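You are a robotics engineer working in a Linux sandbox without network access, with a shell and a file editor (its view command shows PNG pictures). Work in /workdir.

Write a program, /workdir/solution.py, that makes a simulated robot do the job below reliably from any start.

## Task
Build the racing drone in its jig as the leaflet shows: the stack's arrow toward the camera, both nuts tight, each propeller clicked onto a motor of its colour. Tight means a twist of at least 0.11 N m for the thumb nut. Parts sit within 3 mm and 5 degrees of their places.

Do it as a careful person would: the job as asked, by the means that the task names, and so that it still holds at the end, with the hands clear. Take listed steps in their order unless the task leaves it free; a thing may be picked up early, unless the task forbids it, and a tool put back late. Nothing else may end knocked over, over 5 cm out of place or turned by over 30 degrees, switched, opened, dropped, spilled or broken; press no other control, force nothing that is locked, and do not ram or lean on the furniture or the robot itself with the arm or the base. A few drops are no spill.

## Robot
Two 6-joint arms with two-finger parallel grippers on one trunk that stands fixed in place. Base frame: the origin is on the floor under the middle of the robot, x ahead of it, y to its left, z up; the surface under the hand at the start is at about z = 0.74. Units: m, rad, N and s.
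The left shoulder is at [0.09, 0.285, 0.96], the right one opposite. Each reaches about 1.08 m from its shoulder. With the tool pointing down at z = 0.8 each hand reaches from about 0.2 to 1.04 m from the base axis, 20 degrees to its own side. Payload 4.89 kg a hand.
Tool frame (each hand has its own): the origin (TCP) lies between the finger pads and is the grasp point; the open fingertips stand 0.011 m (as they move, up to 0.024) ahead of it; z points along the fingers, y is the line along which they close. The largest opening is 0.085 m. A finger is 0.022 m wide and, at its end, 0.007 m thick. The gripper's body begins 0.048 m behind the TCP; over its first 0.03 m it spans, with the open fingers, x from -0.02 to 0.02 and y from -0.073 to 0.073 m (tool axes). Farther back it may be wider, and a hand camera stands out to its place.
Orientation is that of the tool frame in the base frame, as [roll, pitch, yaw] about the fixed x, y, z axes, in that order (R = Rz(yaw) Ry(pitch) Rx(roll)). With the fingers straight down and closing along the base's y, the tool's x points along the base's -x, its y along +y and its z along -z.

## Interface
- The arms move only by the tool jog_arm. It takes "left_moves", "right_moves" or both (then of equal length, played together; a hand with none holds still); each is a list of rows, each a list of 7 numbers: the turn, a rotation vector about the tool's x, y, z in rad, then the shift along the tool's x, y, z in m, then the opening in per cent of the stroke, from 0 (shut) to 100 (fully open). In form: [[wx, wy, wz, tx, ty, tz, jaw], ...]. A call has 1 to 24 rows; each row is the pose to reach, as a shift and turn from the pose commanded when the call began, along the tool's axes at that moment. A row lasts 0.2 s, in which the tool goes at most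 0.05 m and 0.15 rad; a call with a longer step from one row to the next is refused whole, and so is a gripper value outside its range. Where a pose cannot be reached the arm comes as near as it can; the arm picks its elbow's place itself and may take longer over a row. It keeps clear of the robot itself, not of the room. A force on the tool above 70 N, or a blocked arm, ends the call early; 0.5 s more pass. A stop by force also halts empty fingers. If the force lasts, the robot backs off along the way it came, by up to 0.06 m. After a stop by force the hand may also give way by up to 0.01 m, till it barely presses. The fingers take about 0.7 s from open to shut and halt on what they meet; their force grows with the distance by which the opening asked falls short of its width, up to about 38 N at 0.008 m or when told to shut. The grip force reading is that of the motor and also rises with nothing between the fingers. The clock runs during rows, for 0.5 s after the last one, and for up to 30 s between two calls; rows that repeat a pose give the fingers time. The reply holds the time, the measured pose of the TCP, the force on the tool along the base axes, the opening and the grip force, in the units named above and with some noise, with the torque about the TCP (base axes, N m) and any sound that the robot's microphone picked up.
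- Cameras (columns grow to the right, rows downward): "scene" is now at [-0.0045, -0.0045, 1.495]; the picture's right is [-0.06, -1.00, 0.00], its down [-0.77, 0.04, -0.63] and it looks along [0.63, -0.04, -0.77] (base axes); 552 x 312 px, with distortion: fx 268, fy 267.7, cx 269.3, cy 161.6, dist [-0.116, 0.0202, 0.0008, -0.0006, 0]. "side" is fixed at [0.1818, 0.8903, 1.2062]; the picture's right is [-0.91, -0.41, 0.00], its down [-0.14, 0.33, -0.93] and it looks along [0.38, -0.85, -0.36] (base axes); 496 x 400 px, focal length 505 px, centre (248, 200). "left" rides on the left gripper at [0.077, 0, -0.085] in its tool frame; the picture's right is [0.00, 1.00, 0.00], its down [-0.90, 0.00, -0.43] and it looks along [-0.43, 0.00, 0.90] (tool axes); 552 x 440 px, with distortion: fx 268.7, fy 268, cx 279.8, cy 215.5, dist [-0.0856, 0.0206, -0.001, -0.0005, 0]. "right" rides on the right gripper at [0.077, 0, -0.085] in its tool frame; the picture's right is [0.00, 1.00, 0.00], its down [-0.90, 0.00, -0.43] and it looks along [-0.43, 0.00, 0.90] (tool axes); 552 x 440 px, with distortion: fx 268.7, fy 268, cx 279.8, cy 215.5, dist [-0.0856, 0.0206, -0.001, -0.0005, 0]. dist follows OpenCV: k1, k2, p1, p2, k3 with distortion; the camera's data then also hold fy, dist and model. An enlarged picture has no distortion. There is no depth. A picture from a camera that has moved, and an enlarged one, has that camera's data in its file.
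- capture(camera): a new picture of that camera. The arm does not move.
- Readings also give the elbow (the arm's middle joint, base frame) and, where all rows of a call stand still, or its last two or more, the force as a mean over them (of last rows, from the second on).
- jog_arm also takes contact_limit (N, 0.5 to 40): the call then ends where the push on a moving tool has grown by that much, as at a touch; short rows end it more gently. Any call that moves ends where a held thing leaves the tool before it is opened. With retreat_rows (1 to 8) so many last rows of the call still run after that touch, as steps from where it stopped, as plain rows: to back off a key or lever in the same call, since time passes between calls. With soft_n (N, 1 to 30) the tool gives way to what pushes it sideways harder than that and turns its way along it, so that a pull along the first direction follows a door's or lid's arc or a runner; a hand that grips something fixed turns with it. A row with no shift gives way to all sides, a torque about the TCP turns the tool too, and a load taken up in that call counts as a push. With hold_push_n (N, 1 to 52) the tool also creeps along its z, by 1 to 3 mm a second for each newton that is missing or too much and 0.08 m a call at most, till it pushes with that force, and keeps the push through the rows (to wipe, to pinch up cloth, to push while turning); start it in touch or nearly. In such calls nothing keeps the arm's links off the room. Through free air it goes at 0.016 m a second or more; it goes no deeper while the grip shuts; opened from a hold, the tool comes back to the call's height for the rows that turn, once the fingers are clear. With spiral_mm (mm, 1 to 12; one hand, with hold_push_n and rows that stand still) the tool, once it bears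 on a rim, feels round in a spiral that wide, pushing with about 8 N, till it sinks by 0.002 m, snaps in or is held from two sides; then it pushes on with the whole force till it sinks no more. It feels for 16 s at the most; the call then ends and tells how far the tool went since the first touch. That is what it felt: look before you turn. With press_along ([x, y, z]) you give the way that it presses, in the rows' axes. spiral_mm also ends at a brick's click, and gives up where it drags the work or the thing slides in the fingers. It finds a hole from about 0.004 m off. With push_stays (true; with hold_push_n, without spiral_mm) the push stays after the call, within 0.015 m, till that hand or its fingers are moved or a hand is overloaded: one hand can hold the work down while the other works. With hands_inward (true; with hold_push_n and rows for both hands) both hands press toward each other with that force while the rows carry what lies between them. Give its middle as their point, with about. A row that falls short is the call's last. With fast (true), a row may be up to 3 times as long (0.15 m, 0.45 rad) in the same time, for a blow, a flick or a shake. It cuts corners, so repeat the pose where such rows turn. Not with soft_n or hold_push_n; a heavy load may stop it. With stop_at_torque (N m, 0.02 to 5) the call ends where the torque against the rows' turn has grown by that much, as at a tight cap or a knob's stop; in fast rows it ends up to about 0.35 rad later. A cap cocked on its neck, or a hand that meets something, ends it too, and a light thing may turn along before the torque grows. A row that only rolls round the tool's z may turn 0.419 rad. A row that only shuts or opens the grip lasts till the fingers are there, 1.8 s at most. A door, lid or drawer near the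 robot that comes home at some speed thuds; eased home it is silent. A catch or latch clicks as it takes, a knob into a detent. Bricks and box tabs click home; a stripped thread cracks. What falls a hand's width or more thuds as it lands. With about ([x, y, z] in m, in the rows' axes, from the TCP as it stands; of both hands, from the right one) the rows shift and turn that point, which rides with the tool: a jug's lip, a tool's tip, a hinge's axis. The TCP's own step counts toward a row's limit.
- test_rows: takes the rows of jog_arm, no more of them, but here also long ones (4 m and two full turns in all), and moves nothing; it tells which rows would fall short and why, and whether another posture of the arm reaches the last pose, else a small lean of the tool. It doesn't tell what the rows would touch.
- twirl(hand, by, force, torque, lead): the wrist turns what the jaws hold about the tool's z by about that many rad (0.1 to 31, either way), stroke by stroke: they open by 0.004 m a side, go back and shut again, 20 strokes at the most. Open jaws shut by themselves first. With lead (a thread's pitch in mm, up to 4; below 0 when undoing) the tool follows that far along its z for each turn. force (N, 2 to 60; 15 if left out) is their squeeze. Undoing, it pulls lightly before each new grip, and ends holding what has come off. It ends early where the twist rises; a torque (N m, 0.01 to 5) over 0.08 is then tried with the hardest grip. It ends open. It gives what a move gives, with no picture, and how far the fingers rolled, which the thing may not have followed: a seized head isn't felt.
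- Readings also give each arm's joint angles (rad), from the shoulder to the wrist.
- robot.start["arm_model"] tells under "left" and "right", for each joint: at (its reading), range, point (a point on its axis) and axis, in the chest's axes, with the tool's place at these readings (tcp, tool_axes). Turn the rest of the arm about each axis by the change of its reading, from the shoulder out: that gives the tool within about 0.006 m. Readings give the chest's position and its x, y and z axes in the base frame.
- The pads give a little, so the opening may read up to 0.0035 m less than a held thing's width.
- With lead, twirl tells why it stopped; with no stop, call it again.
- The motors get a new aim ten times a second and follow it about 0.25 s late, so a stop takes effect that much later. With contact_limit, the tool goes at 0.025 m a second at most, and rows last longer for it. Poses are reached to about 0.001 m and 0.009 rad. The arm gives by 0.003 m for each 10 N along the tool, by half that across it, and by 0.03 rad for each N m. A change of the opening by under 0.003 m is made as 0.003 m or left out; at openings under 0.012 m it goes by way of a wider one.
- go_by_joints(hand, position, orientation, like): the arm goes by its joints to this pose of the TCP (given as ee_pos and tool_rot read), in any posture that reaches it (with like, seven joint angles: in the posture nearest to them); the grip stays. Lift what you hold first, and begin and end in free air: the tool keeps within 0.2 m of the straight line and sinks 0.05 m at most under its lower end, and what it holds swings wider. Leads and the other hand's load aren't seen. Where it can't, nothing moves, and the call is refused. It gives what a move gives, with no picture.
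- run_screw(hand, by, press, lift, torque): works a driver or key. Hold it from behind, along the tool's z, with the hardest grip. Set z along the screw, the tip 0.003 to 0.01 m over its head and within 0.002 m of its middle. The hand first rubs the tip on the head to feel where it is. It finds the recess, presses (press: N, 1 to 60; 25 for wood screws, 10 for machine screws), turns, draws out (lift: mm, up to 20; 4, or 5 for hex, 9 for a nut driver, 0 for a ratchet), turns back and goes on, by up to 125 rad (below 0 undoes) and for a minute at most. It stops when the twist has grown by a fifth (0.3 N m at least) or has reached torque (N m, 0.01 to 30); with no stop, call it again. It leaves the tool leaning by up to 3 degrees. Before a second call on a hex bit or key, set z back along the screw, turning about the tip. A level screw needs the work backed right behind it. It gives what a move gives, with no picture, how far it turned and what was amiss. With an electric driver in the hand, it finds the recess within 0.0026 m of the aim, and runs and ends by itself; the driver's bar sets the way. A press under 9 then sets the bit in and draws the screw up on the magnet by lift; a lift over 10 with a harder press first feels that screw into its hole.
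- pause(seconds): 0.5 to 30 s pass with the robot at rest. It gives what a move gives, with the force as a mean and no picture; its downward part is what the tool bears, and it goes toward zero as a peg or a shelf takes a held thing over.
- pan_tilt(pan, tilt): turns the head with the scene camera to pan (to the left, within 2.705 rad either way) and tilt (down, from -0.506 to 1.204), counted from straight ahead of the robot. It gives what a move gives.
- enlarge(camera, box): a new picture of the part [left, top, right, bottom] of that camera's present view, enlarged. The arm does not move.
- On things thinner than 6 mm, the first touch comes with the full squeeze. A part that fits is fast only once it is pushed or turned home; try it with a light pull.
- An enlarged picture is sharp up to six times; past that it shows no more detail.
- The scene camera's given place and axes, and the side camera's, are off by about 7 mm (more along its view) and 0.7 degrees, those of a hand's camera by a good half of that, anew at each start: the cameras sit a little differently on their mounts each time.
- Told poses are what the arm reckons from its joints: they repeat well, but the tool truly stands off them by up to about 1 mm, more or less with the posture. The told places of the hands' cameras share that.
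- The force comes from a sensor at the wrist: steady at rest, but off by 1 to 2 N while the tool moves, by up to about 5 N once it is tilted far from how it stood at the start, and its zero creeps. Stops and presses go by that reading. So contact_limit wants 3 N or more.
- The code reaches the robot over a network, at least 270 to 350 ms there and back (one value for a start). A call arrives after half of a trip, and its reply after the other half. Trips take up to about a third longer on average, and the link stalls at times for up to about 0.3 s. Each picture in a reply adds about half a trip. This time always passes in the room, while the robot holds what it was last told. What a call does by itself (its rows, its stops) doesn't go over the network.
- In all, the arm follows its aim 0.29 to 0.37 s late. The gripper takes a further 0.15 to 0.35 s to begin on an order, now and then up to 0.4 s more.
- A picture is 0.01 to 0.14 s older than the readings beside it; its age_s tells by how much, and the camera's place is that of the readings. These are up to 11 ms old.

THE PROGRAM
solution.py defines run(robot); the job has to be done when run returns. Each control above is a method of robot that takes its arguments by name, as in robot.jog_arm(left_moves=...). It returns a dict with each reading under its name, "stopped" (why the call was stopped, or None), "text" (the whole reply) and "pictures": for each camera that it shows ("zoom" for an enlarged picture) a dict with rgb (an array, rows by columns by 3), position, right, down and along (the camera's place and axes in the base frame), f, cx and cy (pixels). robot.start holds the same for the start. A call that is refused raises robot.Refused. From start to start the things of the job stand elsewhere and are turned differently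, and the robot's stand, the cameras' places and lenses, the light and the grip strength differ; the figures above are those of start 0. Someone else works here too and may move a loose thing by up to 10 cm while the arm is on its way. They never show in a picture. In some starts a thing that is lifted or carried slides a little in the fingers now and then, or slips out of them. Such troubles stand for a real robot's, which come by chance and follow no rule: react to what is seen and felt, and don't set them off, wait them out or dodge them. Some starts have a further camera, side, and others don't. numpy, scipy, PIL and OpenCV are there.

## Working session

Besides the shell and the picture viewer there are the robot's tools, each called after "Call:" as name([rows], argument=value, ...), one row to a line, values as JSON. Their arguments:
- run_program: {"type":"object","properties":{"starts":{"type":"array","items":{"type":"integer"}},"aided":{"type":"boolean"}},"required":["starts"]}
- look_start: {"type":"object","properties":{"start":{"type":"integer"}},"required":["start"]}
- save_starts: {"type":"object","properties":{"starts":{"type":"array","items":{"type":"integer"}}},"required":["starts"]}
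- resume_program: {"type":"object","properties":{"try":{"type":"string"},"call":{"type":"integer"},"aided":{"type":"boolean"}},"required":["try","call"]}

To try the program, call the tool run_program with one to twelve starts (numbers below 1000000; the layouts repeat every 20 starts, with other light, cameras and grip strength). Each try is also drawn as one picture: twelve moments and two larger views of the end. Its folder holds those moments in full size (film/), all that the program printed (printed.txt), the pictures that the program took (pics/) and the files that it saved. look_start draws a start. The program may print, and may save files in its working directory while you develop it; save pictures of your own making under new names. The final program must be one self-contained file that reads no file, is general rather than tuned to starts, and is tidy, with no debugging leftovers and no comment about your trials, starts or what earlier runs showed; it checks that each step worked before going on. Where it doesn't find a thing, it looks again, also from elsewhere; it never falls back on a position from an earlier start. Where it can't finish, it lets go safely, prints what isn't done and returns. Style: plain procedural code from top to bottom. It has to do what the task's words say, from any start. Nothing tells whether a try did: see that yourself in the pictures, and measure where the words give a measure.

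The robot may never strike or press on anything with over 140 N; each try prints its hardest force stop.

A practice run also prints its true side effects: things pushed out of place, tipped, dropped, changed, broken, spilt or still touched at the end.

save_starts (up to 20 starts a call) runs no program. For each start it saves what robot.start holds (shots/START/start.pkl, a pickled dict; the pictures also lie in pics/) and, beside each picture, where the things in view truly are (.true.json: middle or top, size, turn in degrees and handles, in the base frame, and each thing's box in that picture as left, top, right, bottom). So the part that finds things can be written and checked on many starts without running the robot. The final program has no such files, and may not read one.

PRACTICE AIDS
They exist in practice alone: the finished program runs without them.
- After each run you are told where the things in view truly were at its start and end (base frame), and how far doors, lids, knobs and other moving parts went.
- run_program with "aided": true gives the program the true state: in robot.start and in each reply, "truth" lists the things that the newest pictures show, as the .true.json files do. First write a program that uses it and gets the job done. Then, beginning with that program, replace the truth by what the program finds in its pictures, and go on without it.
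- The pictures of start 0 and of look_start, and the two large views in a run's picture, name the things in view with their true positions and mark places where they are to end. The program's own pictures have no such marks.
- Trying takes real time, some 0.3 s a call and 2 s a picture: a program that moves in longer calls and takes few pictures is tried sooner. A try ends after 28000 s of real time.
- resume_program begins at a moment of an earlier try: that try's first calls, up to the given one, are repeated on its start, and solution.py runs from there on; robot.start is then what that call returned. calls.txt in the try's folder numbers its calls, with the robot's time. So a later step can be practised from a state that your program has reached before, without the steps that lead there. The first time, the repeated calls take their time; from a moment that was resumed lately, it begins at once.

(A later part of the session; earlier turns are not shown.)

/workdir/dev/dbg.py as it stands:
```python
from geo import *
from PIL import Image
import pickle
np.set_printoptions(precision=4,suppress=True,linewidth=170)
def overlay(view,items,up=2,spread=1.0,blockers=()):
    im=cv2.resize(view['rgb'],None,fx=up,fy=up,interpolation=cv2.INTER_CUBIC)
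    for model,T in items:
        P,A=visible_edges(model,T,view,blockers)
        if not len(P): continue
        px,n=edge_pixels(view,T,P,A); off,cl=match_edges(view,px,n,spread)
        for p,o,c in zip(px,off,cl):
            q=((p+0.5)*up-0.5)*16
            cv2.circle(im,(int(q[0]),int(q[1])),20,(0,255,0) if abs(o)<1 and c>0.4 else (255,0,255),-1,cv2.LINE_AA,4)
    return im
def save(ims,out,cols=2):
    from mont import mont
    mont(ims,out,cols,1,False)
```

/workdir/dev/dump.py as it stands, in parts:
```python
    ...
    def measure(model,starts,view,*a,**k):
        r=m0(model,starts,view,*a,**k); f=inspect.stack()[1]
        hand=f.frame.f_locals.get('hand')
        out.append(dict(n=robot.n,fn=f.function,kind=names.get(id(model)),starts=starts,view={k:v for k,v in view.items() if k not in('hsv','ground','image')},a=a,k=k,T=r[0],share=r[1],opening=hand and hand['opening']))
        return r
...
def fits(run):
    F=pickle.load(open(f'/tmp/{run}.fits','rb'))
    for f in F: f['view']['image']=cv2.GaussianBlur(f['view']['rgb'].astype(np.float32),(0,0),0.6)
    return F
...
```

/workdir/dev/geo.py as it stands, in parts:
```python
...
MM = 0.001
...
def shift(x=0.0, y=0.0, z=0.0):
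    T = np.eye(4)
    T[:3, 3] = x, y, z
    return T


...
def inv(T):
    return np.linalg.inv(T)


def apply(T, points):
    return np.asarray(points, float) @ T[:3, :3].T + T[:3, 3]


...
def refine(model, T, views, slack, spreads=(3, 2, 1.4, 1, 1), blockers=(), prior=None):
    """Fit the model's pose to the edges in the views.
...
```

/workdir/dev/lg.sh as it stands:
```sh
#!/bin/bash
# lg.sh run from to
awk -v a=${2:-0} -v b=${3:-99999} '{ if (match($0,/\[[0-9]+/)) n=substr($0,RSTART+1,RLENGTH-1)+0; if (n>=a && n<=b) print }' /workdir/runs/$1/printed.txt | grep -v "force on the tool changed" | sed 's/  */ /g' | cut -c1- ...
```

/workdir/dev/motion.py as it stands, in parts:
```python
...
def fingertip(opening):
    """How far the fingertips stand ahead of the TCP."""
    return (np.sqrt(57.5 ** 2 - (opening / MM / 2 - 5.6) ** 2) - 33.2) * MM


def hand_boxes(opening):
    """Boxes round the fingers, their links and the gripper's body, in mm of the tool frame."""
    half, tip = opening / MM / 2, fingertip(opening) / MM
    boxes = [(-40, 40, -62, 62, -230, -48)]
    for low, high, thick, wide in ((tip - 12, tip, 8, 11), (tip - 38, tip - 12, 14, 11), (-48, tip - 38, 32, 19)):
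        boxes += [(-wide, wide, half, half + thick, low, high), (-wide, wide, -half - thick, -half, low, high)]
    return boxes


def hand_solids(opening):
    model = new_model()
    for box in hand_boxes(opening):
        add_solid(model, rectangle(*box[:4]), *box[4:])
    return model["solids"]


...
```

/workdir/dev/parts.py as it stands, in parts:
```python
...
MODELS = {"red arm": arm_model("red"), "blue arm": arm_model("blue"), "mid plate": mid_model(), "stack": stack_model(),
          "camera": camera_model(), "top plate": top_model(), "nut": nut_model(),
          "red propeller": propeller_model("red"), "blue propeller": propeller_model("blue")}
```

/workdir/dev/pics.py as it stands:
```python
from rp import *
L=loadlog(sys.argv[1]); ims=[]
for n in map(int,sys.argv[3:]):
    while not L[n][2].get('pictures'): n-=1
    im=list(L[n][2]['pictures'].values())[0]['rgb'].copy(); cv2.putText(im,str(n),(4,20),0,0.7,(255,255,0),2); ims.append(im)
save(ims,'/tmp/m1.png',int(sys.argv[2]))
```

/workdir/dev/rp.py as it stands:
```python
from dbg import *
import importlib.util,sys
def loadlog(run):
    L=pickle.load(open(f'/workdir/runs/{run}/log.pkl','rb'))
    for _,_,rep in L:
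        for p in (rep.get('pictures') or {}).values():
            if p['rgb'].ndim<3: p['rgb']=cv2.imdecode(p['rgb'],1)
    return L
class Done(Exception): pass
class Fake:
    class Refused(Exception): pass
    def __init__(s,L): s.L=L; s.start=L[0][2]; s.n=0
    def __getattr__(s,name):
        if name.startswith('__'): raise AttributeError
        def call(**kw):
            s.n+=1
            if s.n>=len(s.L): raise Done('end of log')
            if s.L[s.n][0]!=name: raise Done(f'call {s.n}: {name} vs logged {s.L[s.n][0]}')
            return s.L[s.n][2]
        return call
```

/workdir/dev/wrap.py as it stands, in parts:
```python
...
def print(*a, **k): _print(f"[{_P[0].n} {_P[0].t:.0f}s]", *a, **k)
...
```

View /workdir/start0/pics/000_scene.png

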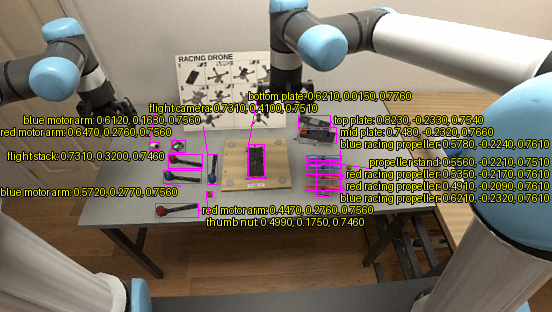

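```bash
cd /workdir/dev && ls ../runs; ./lg.sh 008_start5 0 999 | cut -c1-150 | head -230
```

```text
002_start8
003_start8
004_start0
005_start16
006_start16
007_start13
007_start2
007_start8
008_start0
008_start5
008_start6
[3 6s] jig right 0.58 0.93 [-0.0014 -0.0011 -0.0068 0.4779 -0.0929 0.7445]
[6 15s] jig right 0.54 0.91 [-0.0003 0.0013 -0.0073 0.4725 -0.0805 0.7444]
[8 20s] jig right 0.68 0.91 [ 0.0002 0.0009 -0.0079 0.4844 -0.081 0.7464]
[8 20s] fix [ 1.22 -2.17 2.95 1.78 -2.95 -9.6 477.37 -85.79 751.91 -10.84] rms 0.43
[15 34s] jig left 0.86 0.95 [ 0.0096 -0.0023 -0.0062 0.4763 -0.0857 0.7505]
[18 42s] jig left 0.91 0.97 [-0.0095 0.0053 -0.0049 0.4768 -0.087 0.7505]
[20 47s] jig left 0.86 0.91 [-0.0027 -0.0136 -0.0008 0.4771 -0.0864 0.751 ]
[20 47s] fix [ 10.53 -1.55 -4.72 0.03 2.38 -0.63 476.71 -86.29 751.66 -1.91] rms 0.7
[24 54s] seen red arm [(0.87, 0.617, 0.274), (0.83, 0.426, 0.331)]
[24 54s] seen blue arm [(0.88, 0.394, 0.077), (0.82, 0.454, 0.083)]
[24 54s] seen mid plate [(0.85, 0.579, -0.372)]
[24 54s] seen stack [(0.82, 0.325, 0.163)]
[24 54s] seen camera [(0.93, 0.557, 0.149)]
[24 54s] seen top plate [(0.96, 0.664, -0.373)]
[24 54s] seen nut [(1.0, 0.57, -0.263), (0.97, 0.472, 0.057)]
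[24 54s] seen red propeller [(1.0, 0.346, -0.412), (0.98, 0.389, -0.402)]
[24 54s] seen blue propeller [(0.98, 0.474, -0.38), (0.98, 0.431, -0.391)]
[26 72s] spot blue arm 0.87 [-0.0003 0. 1.5715 0.3918 0.0751 0.7402]
[26 72s] take left cost 0.7 gap 0.005 [ 0. -0. 0. 0.094 0. 0.025]
[30 79s] in hand 0.92 [-0.5 33.3 -3.3 0.8 -0.4 2.2] open 0.0119
[34 89s] anchor bottom plate 0.95 [ 0.2 -0.1 0.5 0.2 0.2 -0.2]
[37 92s] in hand 0.73 [ 0.4 22.3 2. -0.3 0. -0.2] open 0.0119
[37 92s] miss [[0.51, -1.23, -0.34], [0.54, -1.25, -0.74]] tilt 0.021
[39 95s] in hand 0.82 [-1.4 0.5 -0.5 -0. -0. 0. ] open 0.0119
[39 95s] miss [[-0.28, -0.39, 0.58], [-0.25, -0.42, 0.56]] tilt 0.001
[40 98s] lowered to 1.1 [-1.6 -0.6 3.8] open 0.0119
[42 101s] lowered to -0.5 [-0.2 -0.7 3.8] open 0.0119
[46 106s] seated? blue arm 0.83 [-0.1 -0.3 -0.1] [ 0.001 -0.002 0.001]
[46 106s] done: blue arm
[49 117s] spot red arm 0.93 [-0. -0.0005 2.8183 0.6172 0.2749 0.7395]
[49 117s] take left cost 0.3 gap 0.005 [ 0. -0. 0. 0.094 0. 0.025]
[53 123s] in hand 0.86 [ 0.1 13.2 -2.4 0.3 0. 0.1] open 0.0119
[57 133s] anchor bottom plate 0.91 [-0.8 -0.1 -0.2 -0.3 -0.1 -0. ]
[60 136s] in hand 0.94 [-1.8 1.4 3.6 -0. -0.6 1.2] open 0.0119
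[60 136s] miss [[0.45, -1.14, 1.45], [0.5, -1.09, 1.39]] tilt 0.004
[62 139s] in hand 0.9 [-1.4 16.4 0.1 -0.1 -0. 1.4] open 0.0119
[62 139s] miss [[0.18, 0.35, 1.66], [0.14, 0.31, 1.39]] tilt 0.014
[63 142s] lowered to 1.0 [ 0.5 -0.1 3.6] open 0.0119
[65 145s] lowered to 0.7 [-0.4 0.7 6.1] open 0.0119
[69 150s] seated? red arm 0.9 [0.3 0. 0.7] [ 0.001 0.015 -0.001]
[69 150s] done: red arm
[71 156s] spot blue arm 0.92 [-0.0367 0.0131 1.6667 0.4546 0.0836 0.7426]
[71 156s] take left cost 0.6 gap 0.005 [ 0. -0. 0. 0.094 0. 0.025]
[75 163s] in hand 0.91 [-0.5 8.6 -3.2 0. -0.4 0.6] open 0.0119
[78 168s] anchor bottom plate 0.97 [-0.5 -0.1 -0.5 0.2 -0.2 -0.1]
[81 171s] in hand 0.88 [-1. -2.5 -1. -0.1 0.1 -0.5] open 0.0119
[81 171s] miss [[-0.79, 0.15, -0.12], [-0.82, 0.18, -0.05]] tilt 0.004
[83 173s] in hand 0.89 [ 0.7 -6.7 -1. 0. 0.1 -0.4] open 0.0119
[83 173s] miss [[0.21, 0.02, -0.29], [0.18, 0.04, -0.1]] tilt 0.01
[84 176s] lowered to 0.4 [0.2 0.7 3.7] open 0.0119
[88 181s] seated? blue arm 0.91 [ 0.1 -0.4 0.8] [-0.008 0.011 -0.001]
[88 181s] done: blue arm
[90 185s] spot red arm 0.89 [-0.0005 -0.0004 -2.9134 0.4261 0.3321 0.7391]
[90 185s] take left cost 1.6 gap 0.005 [ 0. -0. 3.142 0.094 0. 0.025]
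[94 192s] in hand 0.74 [ 1.5 -0.3 -9.2 -0.5 1.6 0.2] open 0.0119
[97 198s] anchor bottom plate 0.98 [-0.9 -1.1 -0.5 0.2 -0.1 0.2]
[100 201s] in hand 0.79 [ 0.3 71.8 -7.1 -0.6 0.7 4.7] open 0.0119
[100 201s] miss [[0.13, -1.41, 3.72], [0.21, -1.39, 2.42]] tilt 0.068
[102 204s] in hand 0.77 [ 0.9 -0.7 -2. -0. 0.3 -0.2] open 0.0119
[102 204s] miss [[-0.25, -0.37, 0.31], [-0.17, -0.29, 0.32]] tilt 0.003
[103 207s] lowered to 5.7 [-0.4 -0.2 0. ] open 0.0119
[105 210s] lowered to 3.1 [-2.1 1.3 7.7] open 0.0
[105 210s] LOST red arm [ 0.4108 -0.02 0.7853] 0.0
[109 215s] spot red arm 0.7 [-0.0008 0.0004 2.3946 0.4781 -0.0848 0.7413]
[109 215s] take left cost 14.8 gap 0.002 [ 0. -0. 3.142 0.094 0. 0.025]
[111 220s] touched 9.6 [0.1 0.3 1.5]
[114 224s] spot red arm 0.71 [-0.0003 0.0001 2.4154 0.4796 -0.0826 0.7401]
[114 224s] take left cost 13.4 gap 0.002 [ 0. -0. 3.142 0.094 0. 0.025]
[116 229s] touched 10.4 [ 0.3 -0.4 0.9]
[119 233s] spot red arm 0.74 [-0.0008 0.0003 2.3941 0.4782 -0.0847 0.7415]
[119 233s] take left cost 15.1 gap 0.005 [ 0. -0. 3.142 0.088 0. 0.025]
[121 237s] touched 9.0 [0.7 0.5 1.4]
[124 240s] spot red arm 0.71 [-0.0007 0.0003 2.3933 0.4781 -0.0848 0.741 ]
[124 240s] take left cost 14.7 gap 0.002 [ 0. -0. 3.142 0.088 0. 0.025]
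[126 245s] touched 9.6 [-0.3 0.3 1.5]
[130 257s] spot red arm 0.76 [ 0.0005 -0.0001 2.3702 0.4716 -0.0809 0.7438]
[130 257s] take right cost 16.7 gap 0.002 [ 0. -0. 3.142 0.094 0. 0.025]
[133 268s] touched 6.8 [-0.4 -0.2 1.4]
[137 276s] spot red arm 0.78 [ 0.0146 -0.0079 2.3764 0.4772 -0.0853 0.7515]
[137 276s] take right cost 5.2 gap 0.005 [ 0. -0. 3.142 0.094 0. 0.025]
[142 290s] in hand 0.68 [ 9. -8.1 -2.7 -0.6 -0.3 0.4] open 0.0119
[145 293s] anchor bottom plate 0.96 [-0.6 0.1 -8.1 1.1 0.4 0.2]
[148 297s] in hand 0.71 [ 0.4 -4.3 2.9 0.4 -0.2 0. ] open 0.0119
[148 297s] miss [[0.6, 0.7, -0.64], [0.53, 0.63, -0.5]] tilt 0.007
[150 299s] in hand 0.73 [ 1.5 1.5 1.9 -0.1 -0.2 0.1] open 0.0119
[150 299s] miss [[0.27, 0.38, 0.21], [0.3, 0.4, 0.18]] tilt 0.006
[152 302s] in hand 0.74 [-3.4 55.4 0.9 -1.4 -0.2 6.9] open 0.0119
[152 302s] miss [[0.87, -0.99, 5.43], [0.9, -1.0, 4.4]] tilt 0.054
[154 304s] in hand 0.75 [ -5.5 -13.6 -3.6 0.2 0.4 -2.1] open 0.0119
[154 304s] miss [[-0.11, -0.44, -1.39], [-0.04, -0.38, -1.12]] tilt 0.015
[155 307s] lowered to 1.6 [1.8 0. 4.7] open 0.0119
[157 310s] lowered to -0.6 [-0.7 -0.2 6.5] open 0.0119
[161 315s] seated? red arm 0.9 [-0.1 0.3 -0.2] [ 0.01 0. -0.016]
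[161 315s] done: red arm
[163 319s] spot mid plate 0.86 [ 0.0006 0.0014 -1.5817 0.5794 -0.3718 0.752 ]
[163 319s] take right cost 0.3 gap 0.005 [ 0. -0. 0. 0. 0. 0.016]
[167 327s] in hand 0.76 [-1.6 2.8 4.9 0.2 0.2 -0.3] open 0.0583
 [168] jog_arm stopped=stopped in row 5 (right hand): the held thing left the tool; the commanded pose is now the measured one | ['stopped in row 5 (r
[170 332s] spot mid plate 0.85 [ 0.0008 0.0007 -1.6021 0.577 -0.372 0.7518]
[170 332s] take right cost 0.3 gap 0.005 [ 0. -0. 0. 0. 0. 0.016]
[174 340s] in hand 0.79 [-0.4 0. -2.2 0.2 0.2 -0.2] open 0.058
[177 346s] anchor bottom plate 0.83 [-0.5 -0.4 -1.2 -0.1 0.4 0.1]
[180 349s] in hand 0.8 [ 0.9 0.7 -0.4 0.1 -0. -0.2] open 0.058
[180 349s] miss [[0.69, 0.9, 0.45], [0.68, 0.31, 0.41]] tilt 0.002
[182 352s] in hand 0.79 [ 0.1 -3. 0. 0. 0. 0.2] open 0.058
[182 352s] miss [[-0.17, 0.52, 0.53], [-0.17, 0.61, 0.73]] tilt 0.003
[184 354s] in hand 0.79 [ 0.1 -0.4 0. 0. 0. 0. ] open 0.058
[184 354s] miss [[0.12, -0.36, 0.04], [0.12, -0.25, -0.38]] tilt 0.005
[185 357s] lowered to 29.1 [0. 0.3 0.4] open 0.058
[187 360s] lowered to 29.1 [-0.2 -0.1 0.5] open 0.058
[189 362s] lowered to 29.1 [-0.1 0.1 0.3] open 0.058
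[193 366s] anchor bottom plate 0.79 [-0.7 -0.1 0.6 0.2 0.2 -0.2]
[196 370s] in hand 0.8 [-0.9 -2.5 -0.7 -0. 0. 0.1] open 0.058
[196 370s] miss [[0.34, 1.54, 0.11], [0.33, 0.89, 0.03]] tilt 0.002
[198 372s] in hand 0.79 [ 0.2 2. -0.2 -0. -0. -0.2] open 0.058
[198 372s] miss [[0.16, -0.12, -0.19], [0.16, -0.1, -0.41]] tilt 0.003
[199 375s] lowered to 28.9 [ 0.6 -0.2 0.3] open 0.058
[201 378s] lowered to 28.9 [0.7 0.3 1.1] open 0.058
[203 380s] lowered to 28.9 [0.9 0.1 0.6] open 0.058
[207 384s] anchor bottom plate 0.83 [-0.6 -0.5 -0.5 -0. -0. 0.3]
[210 388s] in hand 0.79 [-0.2 -0.5 -0.7 -0. -0. 0.3] open 0.058
[210 388s] miss [[1.05, 1.38, -0.27], [1.03, 0.68, -0.44]] tilt 0.003
[212 391s] in hand 0.8 [ 0.4 1.2 0.1 0. 0. -0.2] open 0.058
[212 391s] miss [[-0.13, -0.26, 0.13], [-0.13, -0.23, -0.14]] tilt 0.003
[213 395s] lowered to -0.3 [ 0. -0.3 0.8] open 0.058
[217 400s] seated? mid plate 0.87 [0.1 0.2 0.6] [-0.002 0.003 0. ]
[217 400s] done: mid plate
[220 408s] spot stack 0.93 [ 0. 0.0002 -0.0108 0.3214 0.1626 0.7401]
[220 408s] take left cost 0.2 gap 0.005 [ 0. -0. 0. 0. 0. 0.024]
[224 414s] in hand 0.89 [-2.2 -4.2 0.4 -1.3 -0.5 -0.3] open 0.0389
[227 420s] anchor mid plate 0.88 [-0.4 -0.5 8.9 -0.8 -0.8 -0.6]
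[230 423s] in hand 0.94 [-0.2 -0.9 -0.3 0. -0. -0. ] open 0.0389
[230 423s] miss [[0.76, -0.78, 1.26], [0.98, -1.0, 1.27]] tilt 0.004
[232 425s] in hand 0.94 [ 0.1 0.1 -0. -0. 0. -0. ] open 0.0389
[232 425s] miss [[0.05, -0.6, 0.24], [0.0, -0.56, 0.23]] tilt 0.004
[234 428s] in hand 0.94 [-0.6 0.5 -0.2 -0. -0. 0. ] open 0.0389
[234 428s] miss [[-0.2, 0.53, -0.13], [-0.25, 0.58, -0.09]] tilt 0.009
[236 430s] in hand 0.95 [ 0.5 -0.3 0.2 0. 0. -0. ] open 0.0389
[236 430s] miss [[0.14, 0.15, -0.05], [0.09, 0.2, -0.07]] tilt 0.004
[237 434s] lowered to 0.5 [-0.1 -0.6 2.8] open 0.0389
[241 438s] seated? stack 0.96 [ 0.5 -0.1 0.3] [-0.001 -0.006 -0. ]
[241 438s] done: stack
[243 442s] spot camera 0.91 [ 0. -0.0001 -0.048 0.556 0.149 0.7402]
[243 442s] take left cost 0.2 gap 0.005 [ 0. -0. 0. -0.003 0. 0.037]
[247 447s] in hand 0.75 [-5.1 0.9 3.1 -1.3 -0.5 -0.2] open 0.022
[250 453s] anchor mid plate 0.77 [-1.1 -0.6 -1.1 -0.1 -0.2 -0. ]
[253 457s] in hand 0.81 [-0.1 -2. -2.7 0.2 -0. -0.3] open 0.022
[253 457s] miss [[0.57, -1.1, 1.6], [0.76, -1.26, 1.6]] tilt 0.002
[255 460s] in hand 0.81 [ 1.2 4.4 0.9 -0.3 0. 0.3] open 0.022
[255 460s] miss [[0.61, -0.17, -0.22], [0.58, -0.14, -0.28]] tilt 0.003
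[257 462s] in hand 0.81 [-0.6 -0.4 0.1 -0. -0. 0. ] open 0.022
[257 462s] miss [[-0.71, 0.04, -0.13], [-0.74, 0.06, -0.19]] tilt 0.003
[259 464s] in hand 0.84 [-0.3 -0.1 0. 0. -0. 0. ] open 0.022
[259 464s] miss [[0.66, -0.16, 0.2], [0.63, -0.13, 0.27]] tilt 0.006
[260 467s] lowered to 11.5 [0.6 0. 1.3] open 0.022
[263 470s] anchor mid plate 0.77 [-1. -0.2 0.3 0. 0.1 0.3]
[266 473s] in hand 0.81 [-1.1 -3.6 -0.4 0.2 -0. -0.2] open 0.022
[266 473s] miss [[0.87, 0.68, -0.16], [0.85, 0.7, -0.02]] tilt 0.008
[268 475s] in hand 0.82 [ 0.4 2.3 0.6 -0.1 0. 0. ] open 0.022
[268 475s] miss [[-0.49, -0.26, -0.1], [-0.52, -0.23, -0.12]] tilt 0.003
[270 478s] in hand 0.82 [ 0.7 1.8 0. -0.2 0. 0.2] open 0.022
[270 478s] miss [[0.25, 0.38, 0.31], [0.21, 0.41, 0.29]] tilt 0.005
[271 480s] lowered to 11.2 [0.9 0.8 1. ] open 0.022
[274 483s] anchor mid plate 0.76 [-0.6 -0.9 -0.2 -0.2 0. -0.2]
[277 487s] in hand 0.82 [ 0.6 -1.9 -1.1 0. -0. 0. ] open 0.022
[277 487s] miss [[0.75, 1.0, -0.33], [0.75, 1.0, -0.15]] tilt 0.007
[279 489s] in hand 0.81 [-0.5 0.8 0.3 -0. -0. 0. ] open 0.022
[279 489s] miss [[-0.11, -0.24, 0.27], [-0.12, -0.24, 0.29]] tilt 0.005
[280 492s] lowered to 8.7 [-2.8 0.1 -0.7] open 0.022
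[282 495s] lowered to 0.6 [-1. 0.7 1. ] open 0.022
[286 499s] seated? camera 0.98 [-1.2 -0.5 0.6] [-0.002 -0.002 0.001]
[286 499s] done: camera
[289 510s] spot top plate 0.9 [-0.0008 -0.0008 -1.5811 0.6636 -0.372 0.7518]
[289 510s] take right cost 0.3 gap 0.005 [ 0. -0. 3.142 0. 0. 0.019]
[293 517s] in hand 0.88 [ 1.8 10.6 -4. -0.4 -0.2 0.3] open 0.0439
[296 524s] anchor mid plate 0.85 [-1.1 -0.4 -6.6 1.4 1. 0.1]
[296 524s] anchor bottom plate 0.89 [-0.1 -0.1 -2.2 0. -0. 0.1]
[299 527s] in hand 0.75 [ 3.6 0.1 -0.8 -0.1 0. -0.2] open 0.0439
[299 527s] miss [[0.74, -0.16, 0.2], [0.74, 0.06, 0.42]] tilt 0.006
[301 529s] in hand 0.74 [ 0. -0.1 -0.1 0.1 -0. 0.1] open 0.0439
[301 529s] miss [[-0.2, 0.23, 0.53], [-0.2, -0.06, 0.11]] tilt 0.006
[302 533s] lowered to 0.1 [-1.5 -0.8 4. ] open 0.0439
[306 537s] seated? top plate 0.75 [-0.6 0. -0.2] [ 0.002 -0.001 0.008]
[306 537s] done: top plate
[308 543s] spot nut 1.0 [ 0.0001 -0. 0.2641 0.5693 -0.2633 0.7391]
[308 543s] take right cost 0.0 gap 0.005 [-0. -0. -0.524 0. 0. 0.028]
[312 549s] in hand 0.95 [-0.7 20.8 -0. 1.2 -0.7 -1.8] open 0.0176
[315 554s] anchor top plate 0.99 [-0.4 -0.4 -2. -0.2 0.9 0.5]
[315 554s] anchor bottom plate 0.71 [ 1.8 -1.1 -1.9 -0.6 -0.6 0.5]
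[318 558s] in hand 0.93 [ 4.5 -6. -0. 0. 0.1 0.1] open 0.0176
[318 558s] miss [[-0.04, -0.21, 0.44]] tilt 0.004
[319 560s] lowered to 3.5 [ 0.6 -0.1 -0.1] open 0.0176
[321 563s] lowered to 1.7 [-0.6 1.4 4.8] open 0.0176
[323 566s] lowered to 1.7 [-2.1 -1.3 10.2] open 0.0176
[325 631s] twirl [ 0.4368 -0.0864 0.8226] ['t: 631.4', 'fingers rolled: 18.326', 'strokes: 7'] [-0.1 0. 0.7]
[326 693s] twirl [ 0.4375 -0.0865 0.8224] ['t: 692.7', 'fingers rolled: 15.708', 'strokes: 6'] [-0.8 0.4 0.3]
 [327] twirl stopped=the twist at the wrist rose to the torque asked for | ['fingers rolled: 4.363', 'strokes: 4', 'stopped: the twist at the wrist ro
[327 730s] twirl [ 0.4378 -0.086 0.8219] ['t: 729.7', 'fingers rolled: 4.363', 'strokes: 4', 'stopped: the twist at the wrist rose to the torque asked
[331 734s] seated? nut 0.91 [-1.3 0.5 2.9] [-0.007 0.005 0.025]
[333 738s] spot nut 0.61 [ 0.2449 -0.1432 -2.2964 0.4632 -0.0906 0.7429]
[336 747s] spot nut 0.8 [-0. -0. 0.9471 0.4528 -0.0878 0.74 ]
[339 756s] spot nut 0.58 [ 0.094 -0.1083 0.8834 0.455 -0.0884 0.7425]
[341 759s] spot nut 0.81 [ 0.013 -0.1455 0.5801 0.4498 -0.0848 0.7511]
[344 770s] spot nut 0.54 [ 0.1273 0.1481 2.2447 0.4504 -0.0912 0.7415]
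[346 774s] spot nut 0.74 [ 0.1784 -0.0859 0.2625 0.447 -0.0835 0.7527]
[348 777s] spot nut 0.58 [-0.0278 -0.2753 -2.3893 0.4533 -0.0936 0.7399]
[350 780s] spot nut 0.72 [ 0. -0. -1.4613 0.4509 -0.0883 0.74 ]
[353 790s] spot nut 0.55 [ 0.122 0.191 0.7839 0.445 -0.1003 0.741 ]
[355 794s] spot nut 0.79 [-0. -0. 0.6328 0.4527 -0.0841 0.74 ]
[358 804s] spot nut 0.45 [-0.0003 0.2236 1.7318 0.4428 -0.1022 0.7425]
[360 808s] spot nut 0.62 [ 0. -0. -1.8808 0.4494 -0.0884 0.7401]
[362 810s] spot nut 0 None
[364 813s] spot nut 0.79 [-0. -0. 0.633 0.4637 -0.0873 0.7402]
[364 813s] Not finished: the nut could not be picked up
real 2869 from 07:04:54 cpu 66 sim 812.8 calls 364
```

```bash
cd /workdir/dev && ls /tmp/*.fits; cat > /tmp/q.py <<'E'
import sys; sys.path.insert(0,'/workdir/dev')
from rp import *
L=loadlog('008_start5')
for n in (40,42,184,185,186,187,189,213,260,280,319,327):
    name,kw,r=L[n]
    h='left' if 'left_moves' in kw else 'right'
    rows=np.array(kw.get(h+'_moves',[[0]*7]))
    print(n,name,h,{k:v for k,v in kw.items() if 'moves' not in k},'rows',len(rows),(rows[-1,3:6]*1000).round(1),np.array(r[h+'_ee_pos'])*1000,r[h+'_ft_force'],r[h+'_moment'],'|',r.get('stopped'))
print(L[185][2]['text'])
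print([k for k in L[185][2]])
E
python3 /tmp/q.py; ls ../runs/008_start5; grep -i -h "thud\|click\|heard\|sound" ../runs/008_*/printed.txt | cut -c1-300 | head
```

```text
/tmp/008_start0.fits
/tmp/008_start5.fits
/tmp/008_start6.fits
40 jog_arm left {'contact_limit': 5} rows 10 [ 0.9  0.  16.3] [ 412.5 -150.8  784. ] [-1.5, -0.1, 3.6] [0.19, -0.25, 0.08] | None
42 jog_arm left {'contact_limit': 8} rows 2 [0.1 0.  1.8] [ 412.  -150.8  782.4] [-0.1, -0.2, 3.6] [0.18, -0.17, 0.03] | None
calls.txt
film
film.png
log.pkl
pics
printed.txt
solution.pyTraceback (most recent call last):
  File "/tmp/q.py", line 8, in <module>
    print(n,name,h,{k:v for k,v in kw.items() if 'moves' not in k},'rows',len(rows),(rows[-1,3:6]*1000).round(1),np.array(r[h+'_ee_pos'])*1000,r[h+'_ft_force'],r[h+'_moment'],'|',r.get('stopped'))
                                                                                                                          ~^^^^^^^^^^^^^
KeyError: 'right_ee_pos'
```

```bash
cd /workdir/dev && python3 pics.py 008_start5 3 37 100 180 253 299 318
```

```text
(no output)
```

View /tmp/m1.png

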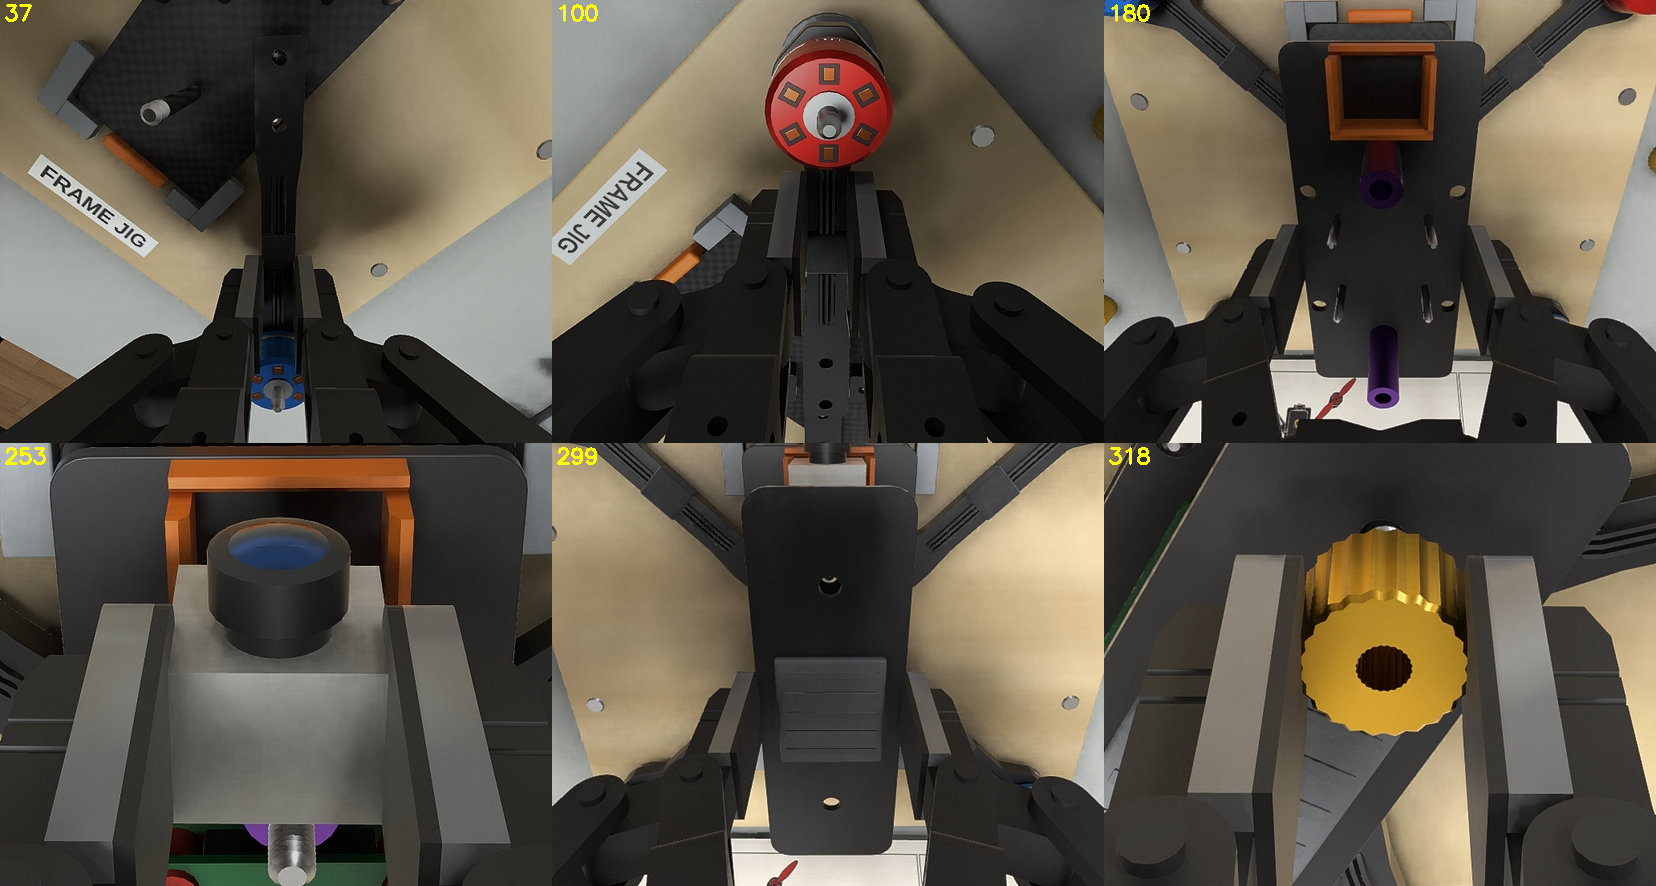

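```bash
cd /workdir/dev && cat > /tmp/q.py <<'E'
import sys; sys.path.insert(0,'/workdir/dev')
from rp import *
L=loadlog('008_start5')
for n in (103,104,105,183,185,186,187,189,213,260,280,319,327):
    name,kw,r=L[n]
    h='left' if 'left_moves' in kw else 'right'
    rows=np.array(kw.get(h+'_moves',[[0]*7]))
    print(n,name,h,{k:v for k,v in kw.items() if 'moves' not in k},'rows',len(rows),(rows[-1,3:6]*1000).round(1),np.array(r[h+'_ee_pos'])*1000,r[h+'_ft_force'],r[h+'_moment'],'|',r.get('stopped'))
print(L[185][2]['text'])
print([k for k in L[185][2]])
for run in ('008_start0','008_start5','008_start6'):
    L=loadlog(run)
    keys=set()
    for n,(name,kw,r) in enumerate(L):
        for l in r.get('text','').split('\n'):
            k=l.split(':')[0]
            if k not in keys and not k.startswith(('left','right','stopped')): keys.add(k); print(run,n,l[:200])
E
python3 /tmp/q.py
```

```text
103 jog_arm left {'contact_limit': 5} rows 10 [-1.1 -0.  16.1] [410.9 -20.1 787.9] [-0.6, 0.0, -0.2] [0.0, -0.1, 0.01] | stopped in row 8 (left hand): the force on the tool changed by as much as was asked; the commanded pose now lies on the row's line, as far along as the tool got
104 jog_arm left {} rows 1 [ 0.1 -0.1 -0.5] [411.1 -19.7 789.1] [0.0, -0.1, -0.6] [0.01, -0.01, 0.01] | None
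105 jog_arm left {'contact_limit': 8} rows 4 [-0.5 -0.   7.6] [410.8 -20.  785.3] [-2.3, 1.5, 7.5] [0.04, -0.01, 0.0] | stopped in row 4 (left hand): the force on the tool changed by as much as was asked; the commanded pose now lies on the row's line, as far along as the tool got
183 jog_arm right {} rows 4 [-0.2 -0.6  0.6] [478.  -86.1 821.2] [-0.4, 0.0, 0.2] [0.01, -0.06, 0.0] | None
185 jog_arm right {'contact_limit': 5} rows 14 [-0.1 -0.2 43.6] [478.  -86.  807.4] [-0.4, 0.3, 0.6] [-0.03, -0.1, 0.0] | stopped in row 8 (right hand): the force on the tool changed by as much as was asked; the commanded pose now lies on the row's line, as far along as the tool got
186 jog_arm right {} rows 1 [ 0.   0.  -0.5] [478.  -86.  807.4] [-0.5, -0.2, 0.8] [0.02, -0.09, -0.01] | None
187 jog_arm right {'contact_limit': 8} rows 9 [-0.1 -0.1 29.8] [478.  -86.  807.4] [-0.6, -0.1, 0.7] [0.02, -0.13, -0.01] | stopped in row 3 (right hand): the force on the tool changed by as much as was asked; the commanded pose now lies on the row's line, as far along as the tool got
189 jog_arm right {'contact_limit': 12} rows 9 [-0.1 -0.1 29.8] [478.  -85.9 807.4] [-0.5, 0.1, 0.5] [0.0, -0.11, -0.01] | stopped in row 3 (right hand): the force on the tool changed by as much as was asked; the commanded pose now lies on the row's line, as far along as the tool got
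213 jog_arm right {'contact_limit': 5} rows 14 [-0.  -0.1 43.8] [478.3 -85.8 778.2] [-0.4, 0.2, 0.5] [0.02, -0.08, 0.01] | None
260 jog_arm left {'contact_limit': 5} rows 10 [ 0.1 -0.1 15. ] [418.5 -86.4 812.2] [0.0, 0.2, 1.2] [-0.09, -0.09, 0.01] | stopped in row 6 (left hand): the force on the tool changed by as much as was asked; the commanded pose now lies on the row's line, as far along as the tool got
280 jog_arm left {'contact_limit': 5} rows 10 [-0.  -0.  15.1] [416.6 -86.4 809.5] [-3.0, 0.0, -0.8] [-0.04, 0.06, 0.04] | stopped in row 7 (left hand): the force on the tool changed by as much as was asked; the commanded pose now lies on the row's line, as far along as the tool got
319 jog_arm right {'contact_limit': 5} rows 9 [ 0.2 -0.1 12.9] [436.7 -86.6 827.4] [0.1, -0.1, 0.4] [0.02, 0.01, -0.01] | stopped in row 9 (right hand): the force on the tool changed by as much as was asked; the commanded pose now lies on the row's line, as far along as the tool got
327 twirl right {'hand': 'right', 'by': 31, 'force': 15, 'torque': 0.16, 'lead': 0.8} rows 1 [0 0 0] [437.8 -86.  821.9] [-0.4, -0.1, 0.6] [0.02, -0.07, -0.03] | the twist at the wrist rose to the torque asked for
t: 357.2
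left_ee_pos: [0.4512, 0.5997, 1.0005]
left_tool_rot: [-3.138, 0.002, 3.14]
left_ft_force: [0.1, 0.1, -0.1]
left_moment: [-0.03, 0.0, 0.01]
left_opening: 0.0158
left_gripper_force: 0.1
left_joint angles: [-0.749, -0.136, 0.0, 2.068, 1.93, 1.567, -0.75]
left_elbow: [0.0221, 0.375, 1.381]
right_ee_pos: [0.478, -0.086, 0.8074]
right_tool_rot: [-3.14, -0.005, 3.133]
right_ft_force: [-0.4, 0.3, 0.6]
right_moment: [-0.03, -0.1, 0.0]
right_opening: 0.058
right_gripper_force: 31.4
right_joint angles: [0.421, 0.407, 0.0, 2.039, 2.438, 1.569, 0.428]
right_elbow: [0.21, -0.3449, 1.3499]
right joints allow a turn about the tool's z of: [2.618, -3.491]
chest position: [-0.0, 0.0, 0.9599]
chest axes: [[1.0, 0.0, 0.0], [0.0, 1.0, 0.0], [0.0, 0.0, 1.0]]
head pan, tilt: [-0.127, 1.018]
stopped in row 8 (right hand): the force on the tool changed by as much as was asked; the commanded pose now lies on the row's line, as far along as the tool got
['stopped', 'text', 't', 'left_ee_pos', 'left_tool_rot', 'left_ft_force', 'left_moment', 'left_opening', 'left_gripper_force', 'left_joint angles', 'left_elbow', 'right_ee_pos', 'right_tool_rot', 'right_ft_force', 'right_moment', 'right_opening', 'right_gripper_force', 'right_joint angles', 'right_elbow', "right joints allow a turn about the tool's z of", 'chest position', 'chest axes', 'head pan, tilt', 'stopped in row 8 (right hand)', 'pictures']
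008_start0 0 t: 0.0
008_start0 0 chest position: [-0.0001, 0.0, 0.9599]
008_start0 0 chest axes: [[1.0, 0.0004, 0.0], [-0.0004, 1.0, 0.0], [0.0, 0.0, 1.0]]
008_start0 0 head pan, tilt: [-0.056, 0.883]
008_start0 3 taken
008_start0 30 1.20 times; it has an f, cx and cy of its own
008_start0 34 3.67 times; it has an f, cx and cy of its own
008_start0 37 1.23 times; it has an f, cx and cy of its own
008_start0 39 1.21 times; it has an f, cx and cy of its own
008_start0 41 1.22 times; it has an f, cx and cy of its own
008_start0 48 1.39 times; it has an f, cx and cy of its own
008_start0 58 3.73 times; it has an f, cx and cy of its own
008_start0 73 1.40 times; it has an f, cx and cy of its own
008_start0 83 3.71 times; it has an f, cx and cy of its own
008_start0 86 1.24 times; it has an f, cx and cy of its own
008_start0 90 1.25 times; it has an f, cx and cy of its own
008_start0 105 3.68 times; it has an f, cx and cy of its own
008_start0 125 1.18 times; it has an f, cx and cy of its own
008_start0 128 3.69 times; it has an f, cx and cy of its own
008_start0 156 1.34 times; it has an f, cx and cy of its own
008_start0 159 1.55 times; it has an f, cx and cy of its own
008_start0 162 1.33 times; it has an f, cx and cy of its own
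008_start0 174 4.14 times; it has an f, cx and cy of its own
008_start0 177 2.31 times; it has an f, cx and cy of its own
008_start0 180 3.98 times; it has an f, cx and cy of its own
008_start0 182 3.97 times; it has an f, cx and cy of its own
008_start0 191 2.78 times; it has an f, cx and cy of its own
008_start0 197 4.78 times; it has an f, cx and cy of its own
008_start0 200 3.07 times; it has an f, cx and cy of its own
008_start0 203 4.72 times; it has an f, cx and cy of its own
008_start0 208 2.95 times; it has an f, cx and cy of its own
008_start0 215 1.54 times; it has an f, cx and cy of its own
008_start0 218 1.56 times; it has an f, cx and cy of its own
008_start0 235 1.52 times; it has an f, cx and cy of its own
008_start0 241 1.58 times; it has an f, cx and cy of its own
008_start0 252 1.57 times; it has an f, cx and cy of its own
008_start0 266 1.60 times; it has an f, cx and cy of its own
008_start0 269 1.59 times; it has an f, cx and cy of its own
008_start0 279 1.27 times; it has an f, cx and cy of its own
008_start5 0 t: 0.0
008_start5 0 chest position: [-0.0, 0.0, 0.9599]
008_start5 0 chest axes: [[1.0, 0.0, 0.0], [0.0, 1.0, 0.0], [0.0, 0.0, 1.0]]
008_start5 0 head pan, tilt: [-0.127, 1.018]
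008_start5 3 taken
008_start5 30 1.21 times; it has an f, cx and cy of its own
008_start5 34 3.74 times; it has an f, cx and cy of its own
008_start5 37 1.25 times; it has an f, cx and cy of its own
008_start5 39 1.28 times; it has an f, cx and cy of its own
008_start5 46 1.43 times; it has an f, cx and cy of its own
008_start5 57 3.77 times; it has an f, cx and cy of its own
008_start5 62 1.24 times; it has an f, cx and cy of its own
008_start5 75 1.22 times; it has an f, cx and cy of its own
008_start5 78 3.78 times; it has an f, cx and cy of its own
008_start5 88 1.42 times; it has an f, cx and cy of its own
008_start5 94 1.71 times; it has an f, cx and cy of its own
008_start5 97 3.73 times; it has an f, cx and cy of its own
008_start5 100 1.74 times; it has an f, cx and cy of its own
008_start5 102 1.69 times; it has an f, cx and cy of its own
008_start5 142 1.89 times; it has an f, cx and cy of its own
008_start5 145 4.05 times; it has an f, cx and cy of its own
008_start5 148 1.90 times; it has an f, cx and cy of its own
008_start5 154 1.82 times; it has an f, cx and cy of its own
008_start5 161 1.55 times; it has an f, cx and cy of its own
008_start5 167 1.38 times; it has an f, cx and cy of its own
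008_start5 177 1.53 times; it has an f, cx and cy of its own
008_start5 180 1.39 times; it has an f, cx and cy of its own
008_start5 193 1.52 times; it has an f, cx and cy of its own
008_start5 224 3.99 times; it has an f, cx and cy of its own
008_start5 227 2.33 times; it has an f, cx and cy of its own
008_start5 230 4.00 times; it has an f, cx and cy of its own
008_start5 241 2.86 times; it has an f, cx and cy of its own
008_start5 247 4.76 times; it has an f, cx and cy of its own
008_start5 250 3.14 times; it has an f, cx and cy of its own
008_start5 255 4.77 times; it has an f, cx and cy of its own
008_start5 257 4.75 times; it has an f, cx and cy of its own
008_start5 263 3.11 times; it has an f, cx and cy of its own
008_start5 274 3.09 times; it has an f, cx and cy of its own
008_start5 286 3.02 times; it has an f, cx and cy of its own
008_start5 293 1.64 times; it has an f, cx and cy of its own
008_start5 296 1.50 times; it has an f, cx and cy of its own
008_start5 299 1.63 times; it has an f, cx and cy of its own
008_start5 306 1.27 times; it has an f, cx and cy of its own
008_start5 312 4.92 times; it has an f, cx and cy of its own
008_start5 315 4.32 times; it has an f, cx and cy of its own
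008_start5 325 fingers rolled: 18.326
008_start5 325 strokes: 7
008_start5 331 3.64 times; it has an f, cx and cy of its own
008_start6 0 t: 0.0
008_start6 0 chest position: [-0.0, 0.0001, 0.96]
008_start6 0 chest axes: [[1.0, 0.0004, 0.0], [-0.0004, 1.0, 0.0], [0.0, 0.0, 1.0]]
008_start6 0 head pan, tilt: [-0.059, 0.981]
008_start6 3 taken
008_start6 30 1.21 times; it has an f, cx and cy of its own
```

```bash
cd /workdir/dev && python3 - <<'E'
import re
s=open('motion.py').read()
s=s.replace("boxes = [(-40, 40, -62, 62, -230, -48)]","boxes = [(-20, 20, -62, 62, -78, -48), (-40, 40, -62, 62, -230, -78)]")
open('motion.py','w').write(s)
E
cat > t6.py <<'E'
from dump import *
from job import *
import time
for run in sys.argv[1:]:
    F=[f for f in fits(run) if f['fn']=='measure_in_hand']
    for f in F:
        v=f['view']; v['blockers']=[(hand_solids(f['opening']),v['tool'])]
        m=MODELS[f['kind']]; tip=shift(z=fingertip(f['opening']))
        res=[]
        for T in f['starts']:
            T2,sh,cnt=refine(m,T,[v],(0.02,0.05,0.02,0.003,0.002,0.001))
            res.append((sh,T2))
        T,sh=measure(m,f['starts'],v,5*MM,(0.02,0.05,0.02,0.003,0.002,0.001))
        def show(T):
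            h=inv(tip)@inv(v['tool'])@T
            sp=94 if 'arm' in f['kind'] else 0
            p=apply(h,(sp*MM,0,0))*1000
            return f"pitch {h[2,0]*1000:6.1f} p {p[0]:5.1f} {p[1]:5.1f} {p[2]:5.1f}"
        b=max(res,key=lambda r:r[0])
        print(f['n'],f['kind'][:8].ljust(8),f"old {f['share']:.2f}",show(f['T']),f"| new {sh:.2f}",show(T),f"| all {b[0]:.2f}",show(b[1]))
E
python3 t6.py 008_start5 | grep -v "stack\|camera"
```

```text
30 blue arm old 0.92 pitch   33.3 p  -0.8  -0.8   2.4 | new 0.85 pitch   11.2 p  -0.9  -0.8   1.8 | all 0.85 pitch   11.2 p  -0.9  -0.8   1.8
37 blue arm old 0.73 pitch   55.6 p  -0.4  -0.5   4.6 | new 0.72 pitch  -23.9 p  -1.4  -0.5   2.7 | all 0.72 pitch  -23.9 p  -1.4  -0.5   2.7
39 blue arm old 0.82 pitch   56.0 p  -0.4  -0.6   4.6 | new 0.78 pitch  -12.1 p  -0.9  -0.4   2.1 | all 0.78 pitch  -12.1 p  -0.9  -0.4   2.1
53 red arm  old 0.86 pitch   13.2 p  -0.3  -0.2   2.7 | new 0.84 pitch   -6.2 p  -0.4  -0.3   1.5 | all 0.88 pitch  -12.6 p  -0.4  -0.2   1.5
60 red arm  old 0.94 pitch   14.7 p  -0.3  -0.5   1.6 | new 0.85 pitch    8.4 p  -0.3  -0.4   1.3 | all 0.85 pitch    8.4 p  -0.3  -0.4   1.3
62 red arm  old 0.90 pitch   31.0 p  -0.2  -0.5   1.8 | new 0.84 pitch   13.5 p  -0.3  -0.4   1.2 | all 0.87 pitch   -0.4 p  -0.7  -0.6   1.7
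75 blue arm old 0.91 pitch    8.6 p  -0.0  -0.7   2.3 | new 0.86 pitch   -1.8 p  -0.1  -0.8   1.7 | all 0.87 pitch  -16.8 p  -0.1  -0.7   1.8
81 blue arm old 0.88 pitch    6.1 p   0.0  -0.7   2.6 | new 0.86 pitch   -8.3 p  -0.0  -0.7   1.7 | all 0.86 pitch   -8.3 p  -0.0  -0.7   1.7
83 blue arm old 0.89 pitch   -0.5 p  -0.0  -0.7   2.3 | new 0.87 pitch  -11.3 p  -0.0  -0.7   1.7 | all 0.87 pitch  -11.3 p  -0.0  -0.7   1.7
94 red arm  old 0.74 pitch   -0.3 p  -0.5  -0.7   1.5 | new 0.73 pitch    5.6 p  -0.6  -0.5   1.2 | all 0.72 pitch    6.7 p  -0.7  -0.5   1.3
100 red arm  old 0.79 pitch   71.4 p  -1.4  -0.8   3.5 | new 0.71 pitch   68.7 p  -1.3  -0.4   3.6 | all 0.65 pitch   79.5 p  -1.6  -0.3   3.3
102 red arm  old 0.77 pitch   70.7 p  -1.4  -0.8   3.6 | new 0.73 pitch   56.0 p  -1.0  -0.4   4.0 | all 0.73 pitch   56.0 p  -1.0  -0.4   4.0
142 red arm  old 0.68 pitch   -8.0 p  -0.6   0.6  -0.3 | new 0.69 pitch   11.1 p  -0.9   0.2  -1.2 | all 0.64 pitch    3.0 p  -0.7   0.1  -1.0
148 red arm  old 0.71 pitch  -12.3 p  -0.2   0.5  -0.7 | new 0.72 pitch   10.5 p  -0.9   0.2  -1.3 | all 0.71 pitch   12.5 p  -1.1   0.3  -1.1
150 red arm  old 0.73 pitch  -10.9 p  -0.3   0.6  -0.7 | new 0.60 pitch  -11.2 p  -0.2   0.5  -0.7 | all 0.73 pitch   11.5 p  -1.0   0.3  -1.2
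152 red arm  old 0.74 pitch   44.5 p  -1.8   0.7  -2.3 | new 0.62 pitch   -6.2 p  -0.4   0.6  -0.9 | all 0.71 pitch   11.7 p  -1.0   0.3  -1.1
154 red arm  old 0.75 pitch   30.9 p  -1.6   0.7  -1.5 | new 0.60 pitch   30.1 p  -1.6   0.7  -1.5 | all 0.61 pitch   28.0 p  -1.5   0.7  -1.5
167 mid plat old 0.76 pitch    2.8 p  -0.2   0.2  -2.2 | new 0.80 pitch    0.1 p  -0.2   0.2  -2.3 | all 0.80 pitch    0.1 p  -0.2   0.2  -2.3
174 mid plat old 0.79 pitch    0.0 p  -0.2   0.2  -1.7 | new 0.81 pitch   -3.2 p  -0.3   0.2  -1.8 | all 0.81 pitch   -2.9 p  -0.3   0.2  -1.9
180 mid plat old 0.80 pitch    0.8 p  -0.3   0.2  -1.5 | new 0.84 pitch   -3.3 p  -0.3   0.2  -1.7 | all 0.84 pitch   -3.3 p  -0.3   0.2  -1.7
182 mid plat old 0.79 pitch   -2.2 p  -0.3   0.2  -1.7 | new 0.84 pitch   -3.0 p  -0.3   0.2  -1.7 | all 0.84 pitch   -3.1 p  -0.3   0.2  -1.7
184 mid plat old 0.79 pitch   -2.6 p  -0.3   0.2  -1.7 | new 0.84 pitch   -3.4 p  -0.3   0.2  -1.7 | all 0.84 pitch   -3.4 p  -0.3   0.2  -1.7
196 mid plat old 0.80 pitch   -5.1 p  -0.3   0.2  -1.7 | new 0.84 pitch   -6.7 p  -0.3   0.2  -1.8 | all 0.84 pitch   -6.7 p  -0.3   0.2  -1.8
198 mid plat old 0.79 pitch   -3.0 p  -0.3   0.2  -1.5 | new 0.83 pitch   -6.6 p  -0.3   0.2  -1.8 | all 0.83 pitch   -6.6 p  -0.3   0.2  -1.8
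210 mid plat old 0.79 pitch   -3.6 p  -0.3   0.2  -1.9 | new 0.84 pitch   -4.1 p  -0.3   0.2  -1.9 | all 0.84 pitch   -4.1 p  -0.3   0.2  -1.9
212 mid plat old 0.80 pitch   -2.3 p  -0.3   0.2  -1.7 | new 0.85 pitch   -4.9 p  -0.3   0.2  -1.9 | all 0.85 pitch   -4.9 p  -0.3   0.2  -1.9
293 top plat old 0.88 pitch   10.6 p  -0.4   0.2  -4.0 | new 0.89 pitch    7.1 p  -0.4   0.2  -4.0 | all 0.90 pitch    7.0 p  -0.4   0.2  -4.0
299 top plat old 0.75 pitch   10.7 p  -0.6   0.2  -3.8 | new 0.82 pitch    8.7 p  -0.5   0.2  -3.8 | all 0.82 pitch    8.2 p  -0.5   0.2  -3.9
301 top plat old 0.74 pitch   10.6 p  -0.5   0.2  -3.9 | new 0.80 pitch    8.9 p  -0.5   0.2  -3.8 | all 0.80 pitch    8.8 p  -0.5   0.2  -3.9
312 nut      old 0.95 pitch   20.8 p  -1.4  -0.0   7.1 | new 0.95 pitch   20.8 p  -1.4  -0.0   7.1 | all 0.95 pitch   30.6 p  -0.4   0.0   5.9
318 nut      old 0.93 pitch   14.8 p  -1.4   0.1   7.0 | new 0.93 pitch   14.8 p  -1.4   0.1   7.0 | all 0.95 pitch   27.3 p  -0.4   0.1   5.9
```

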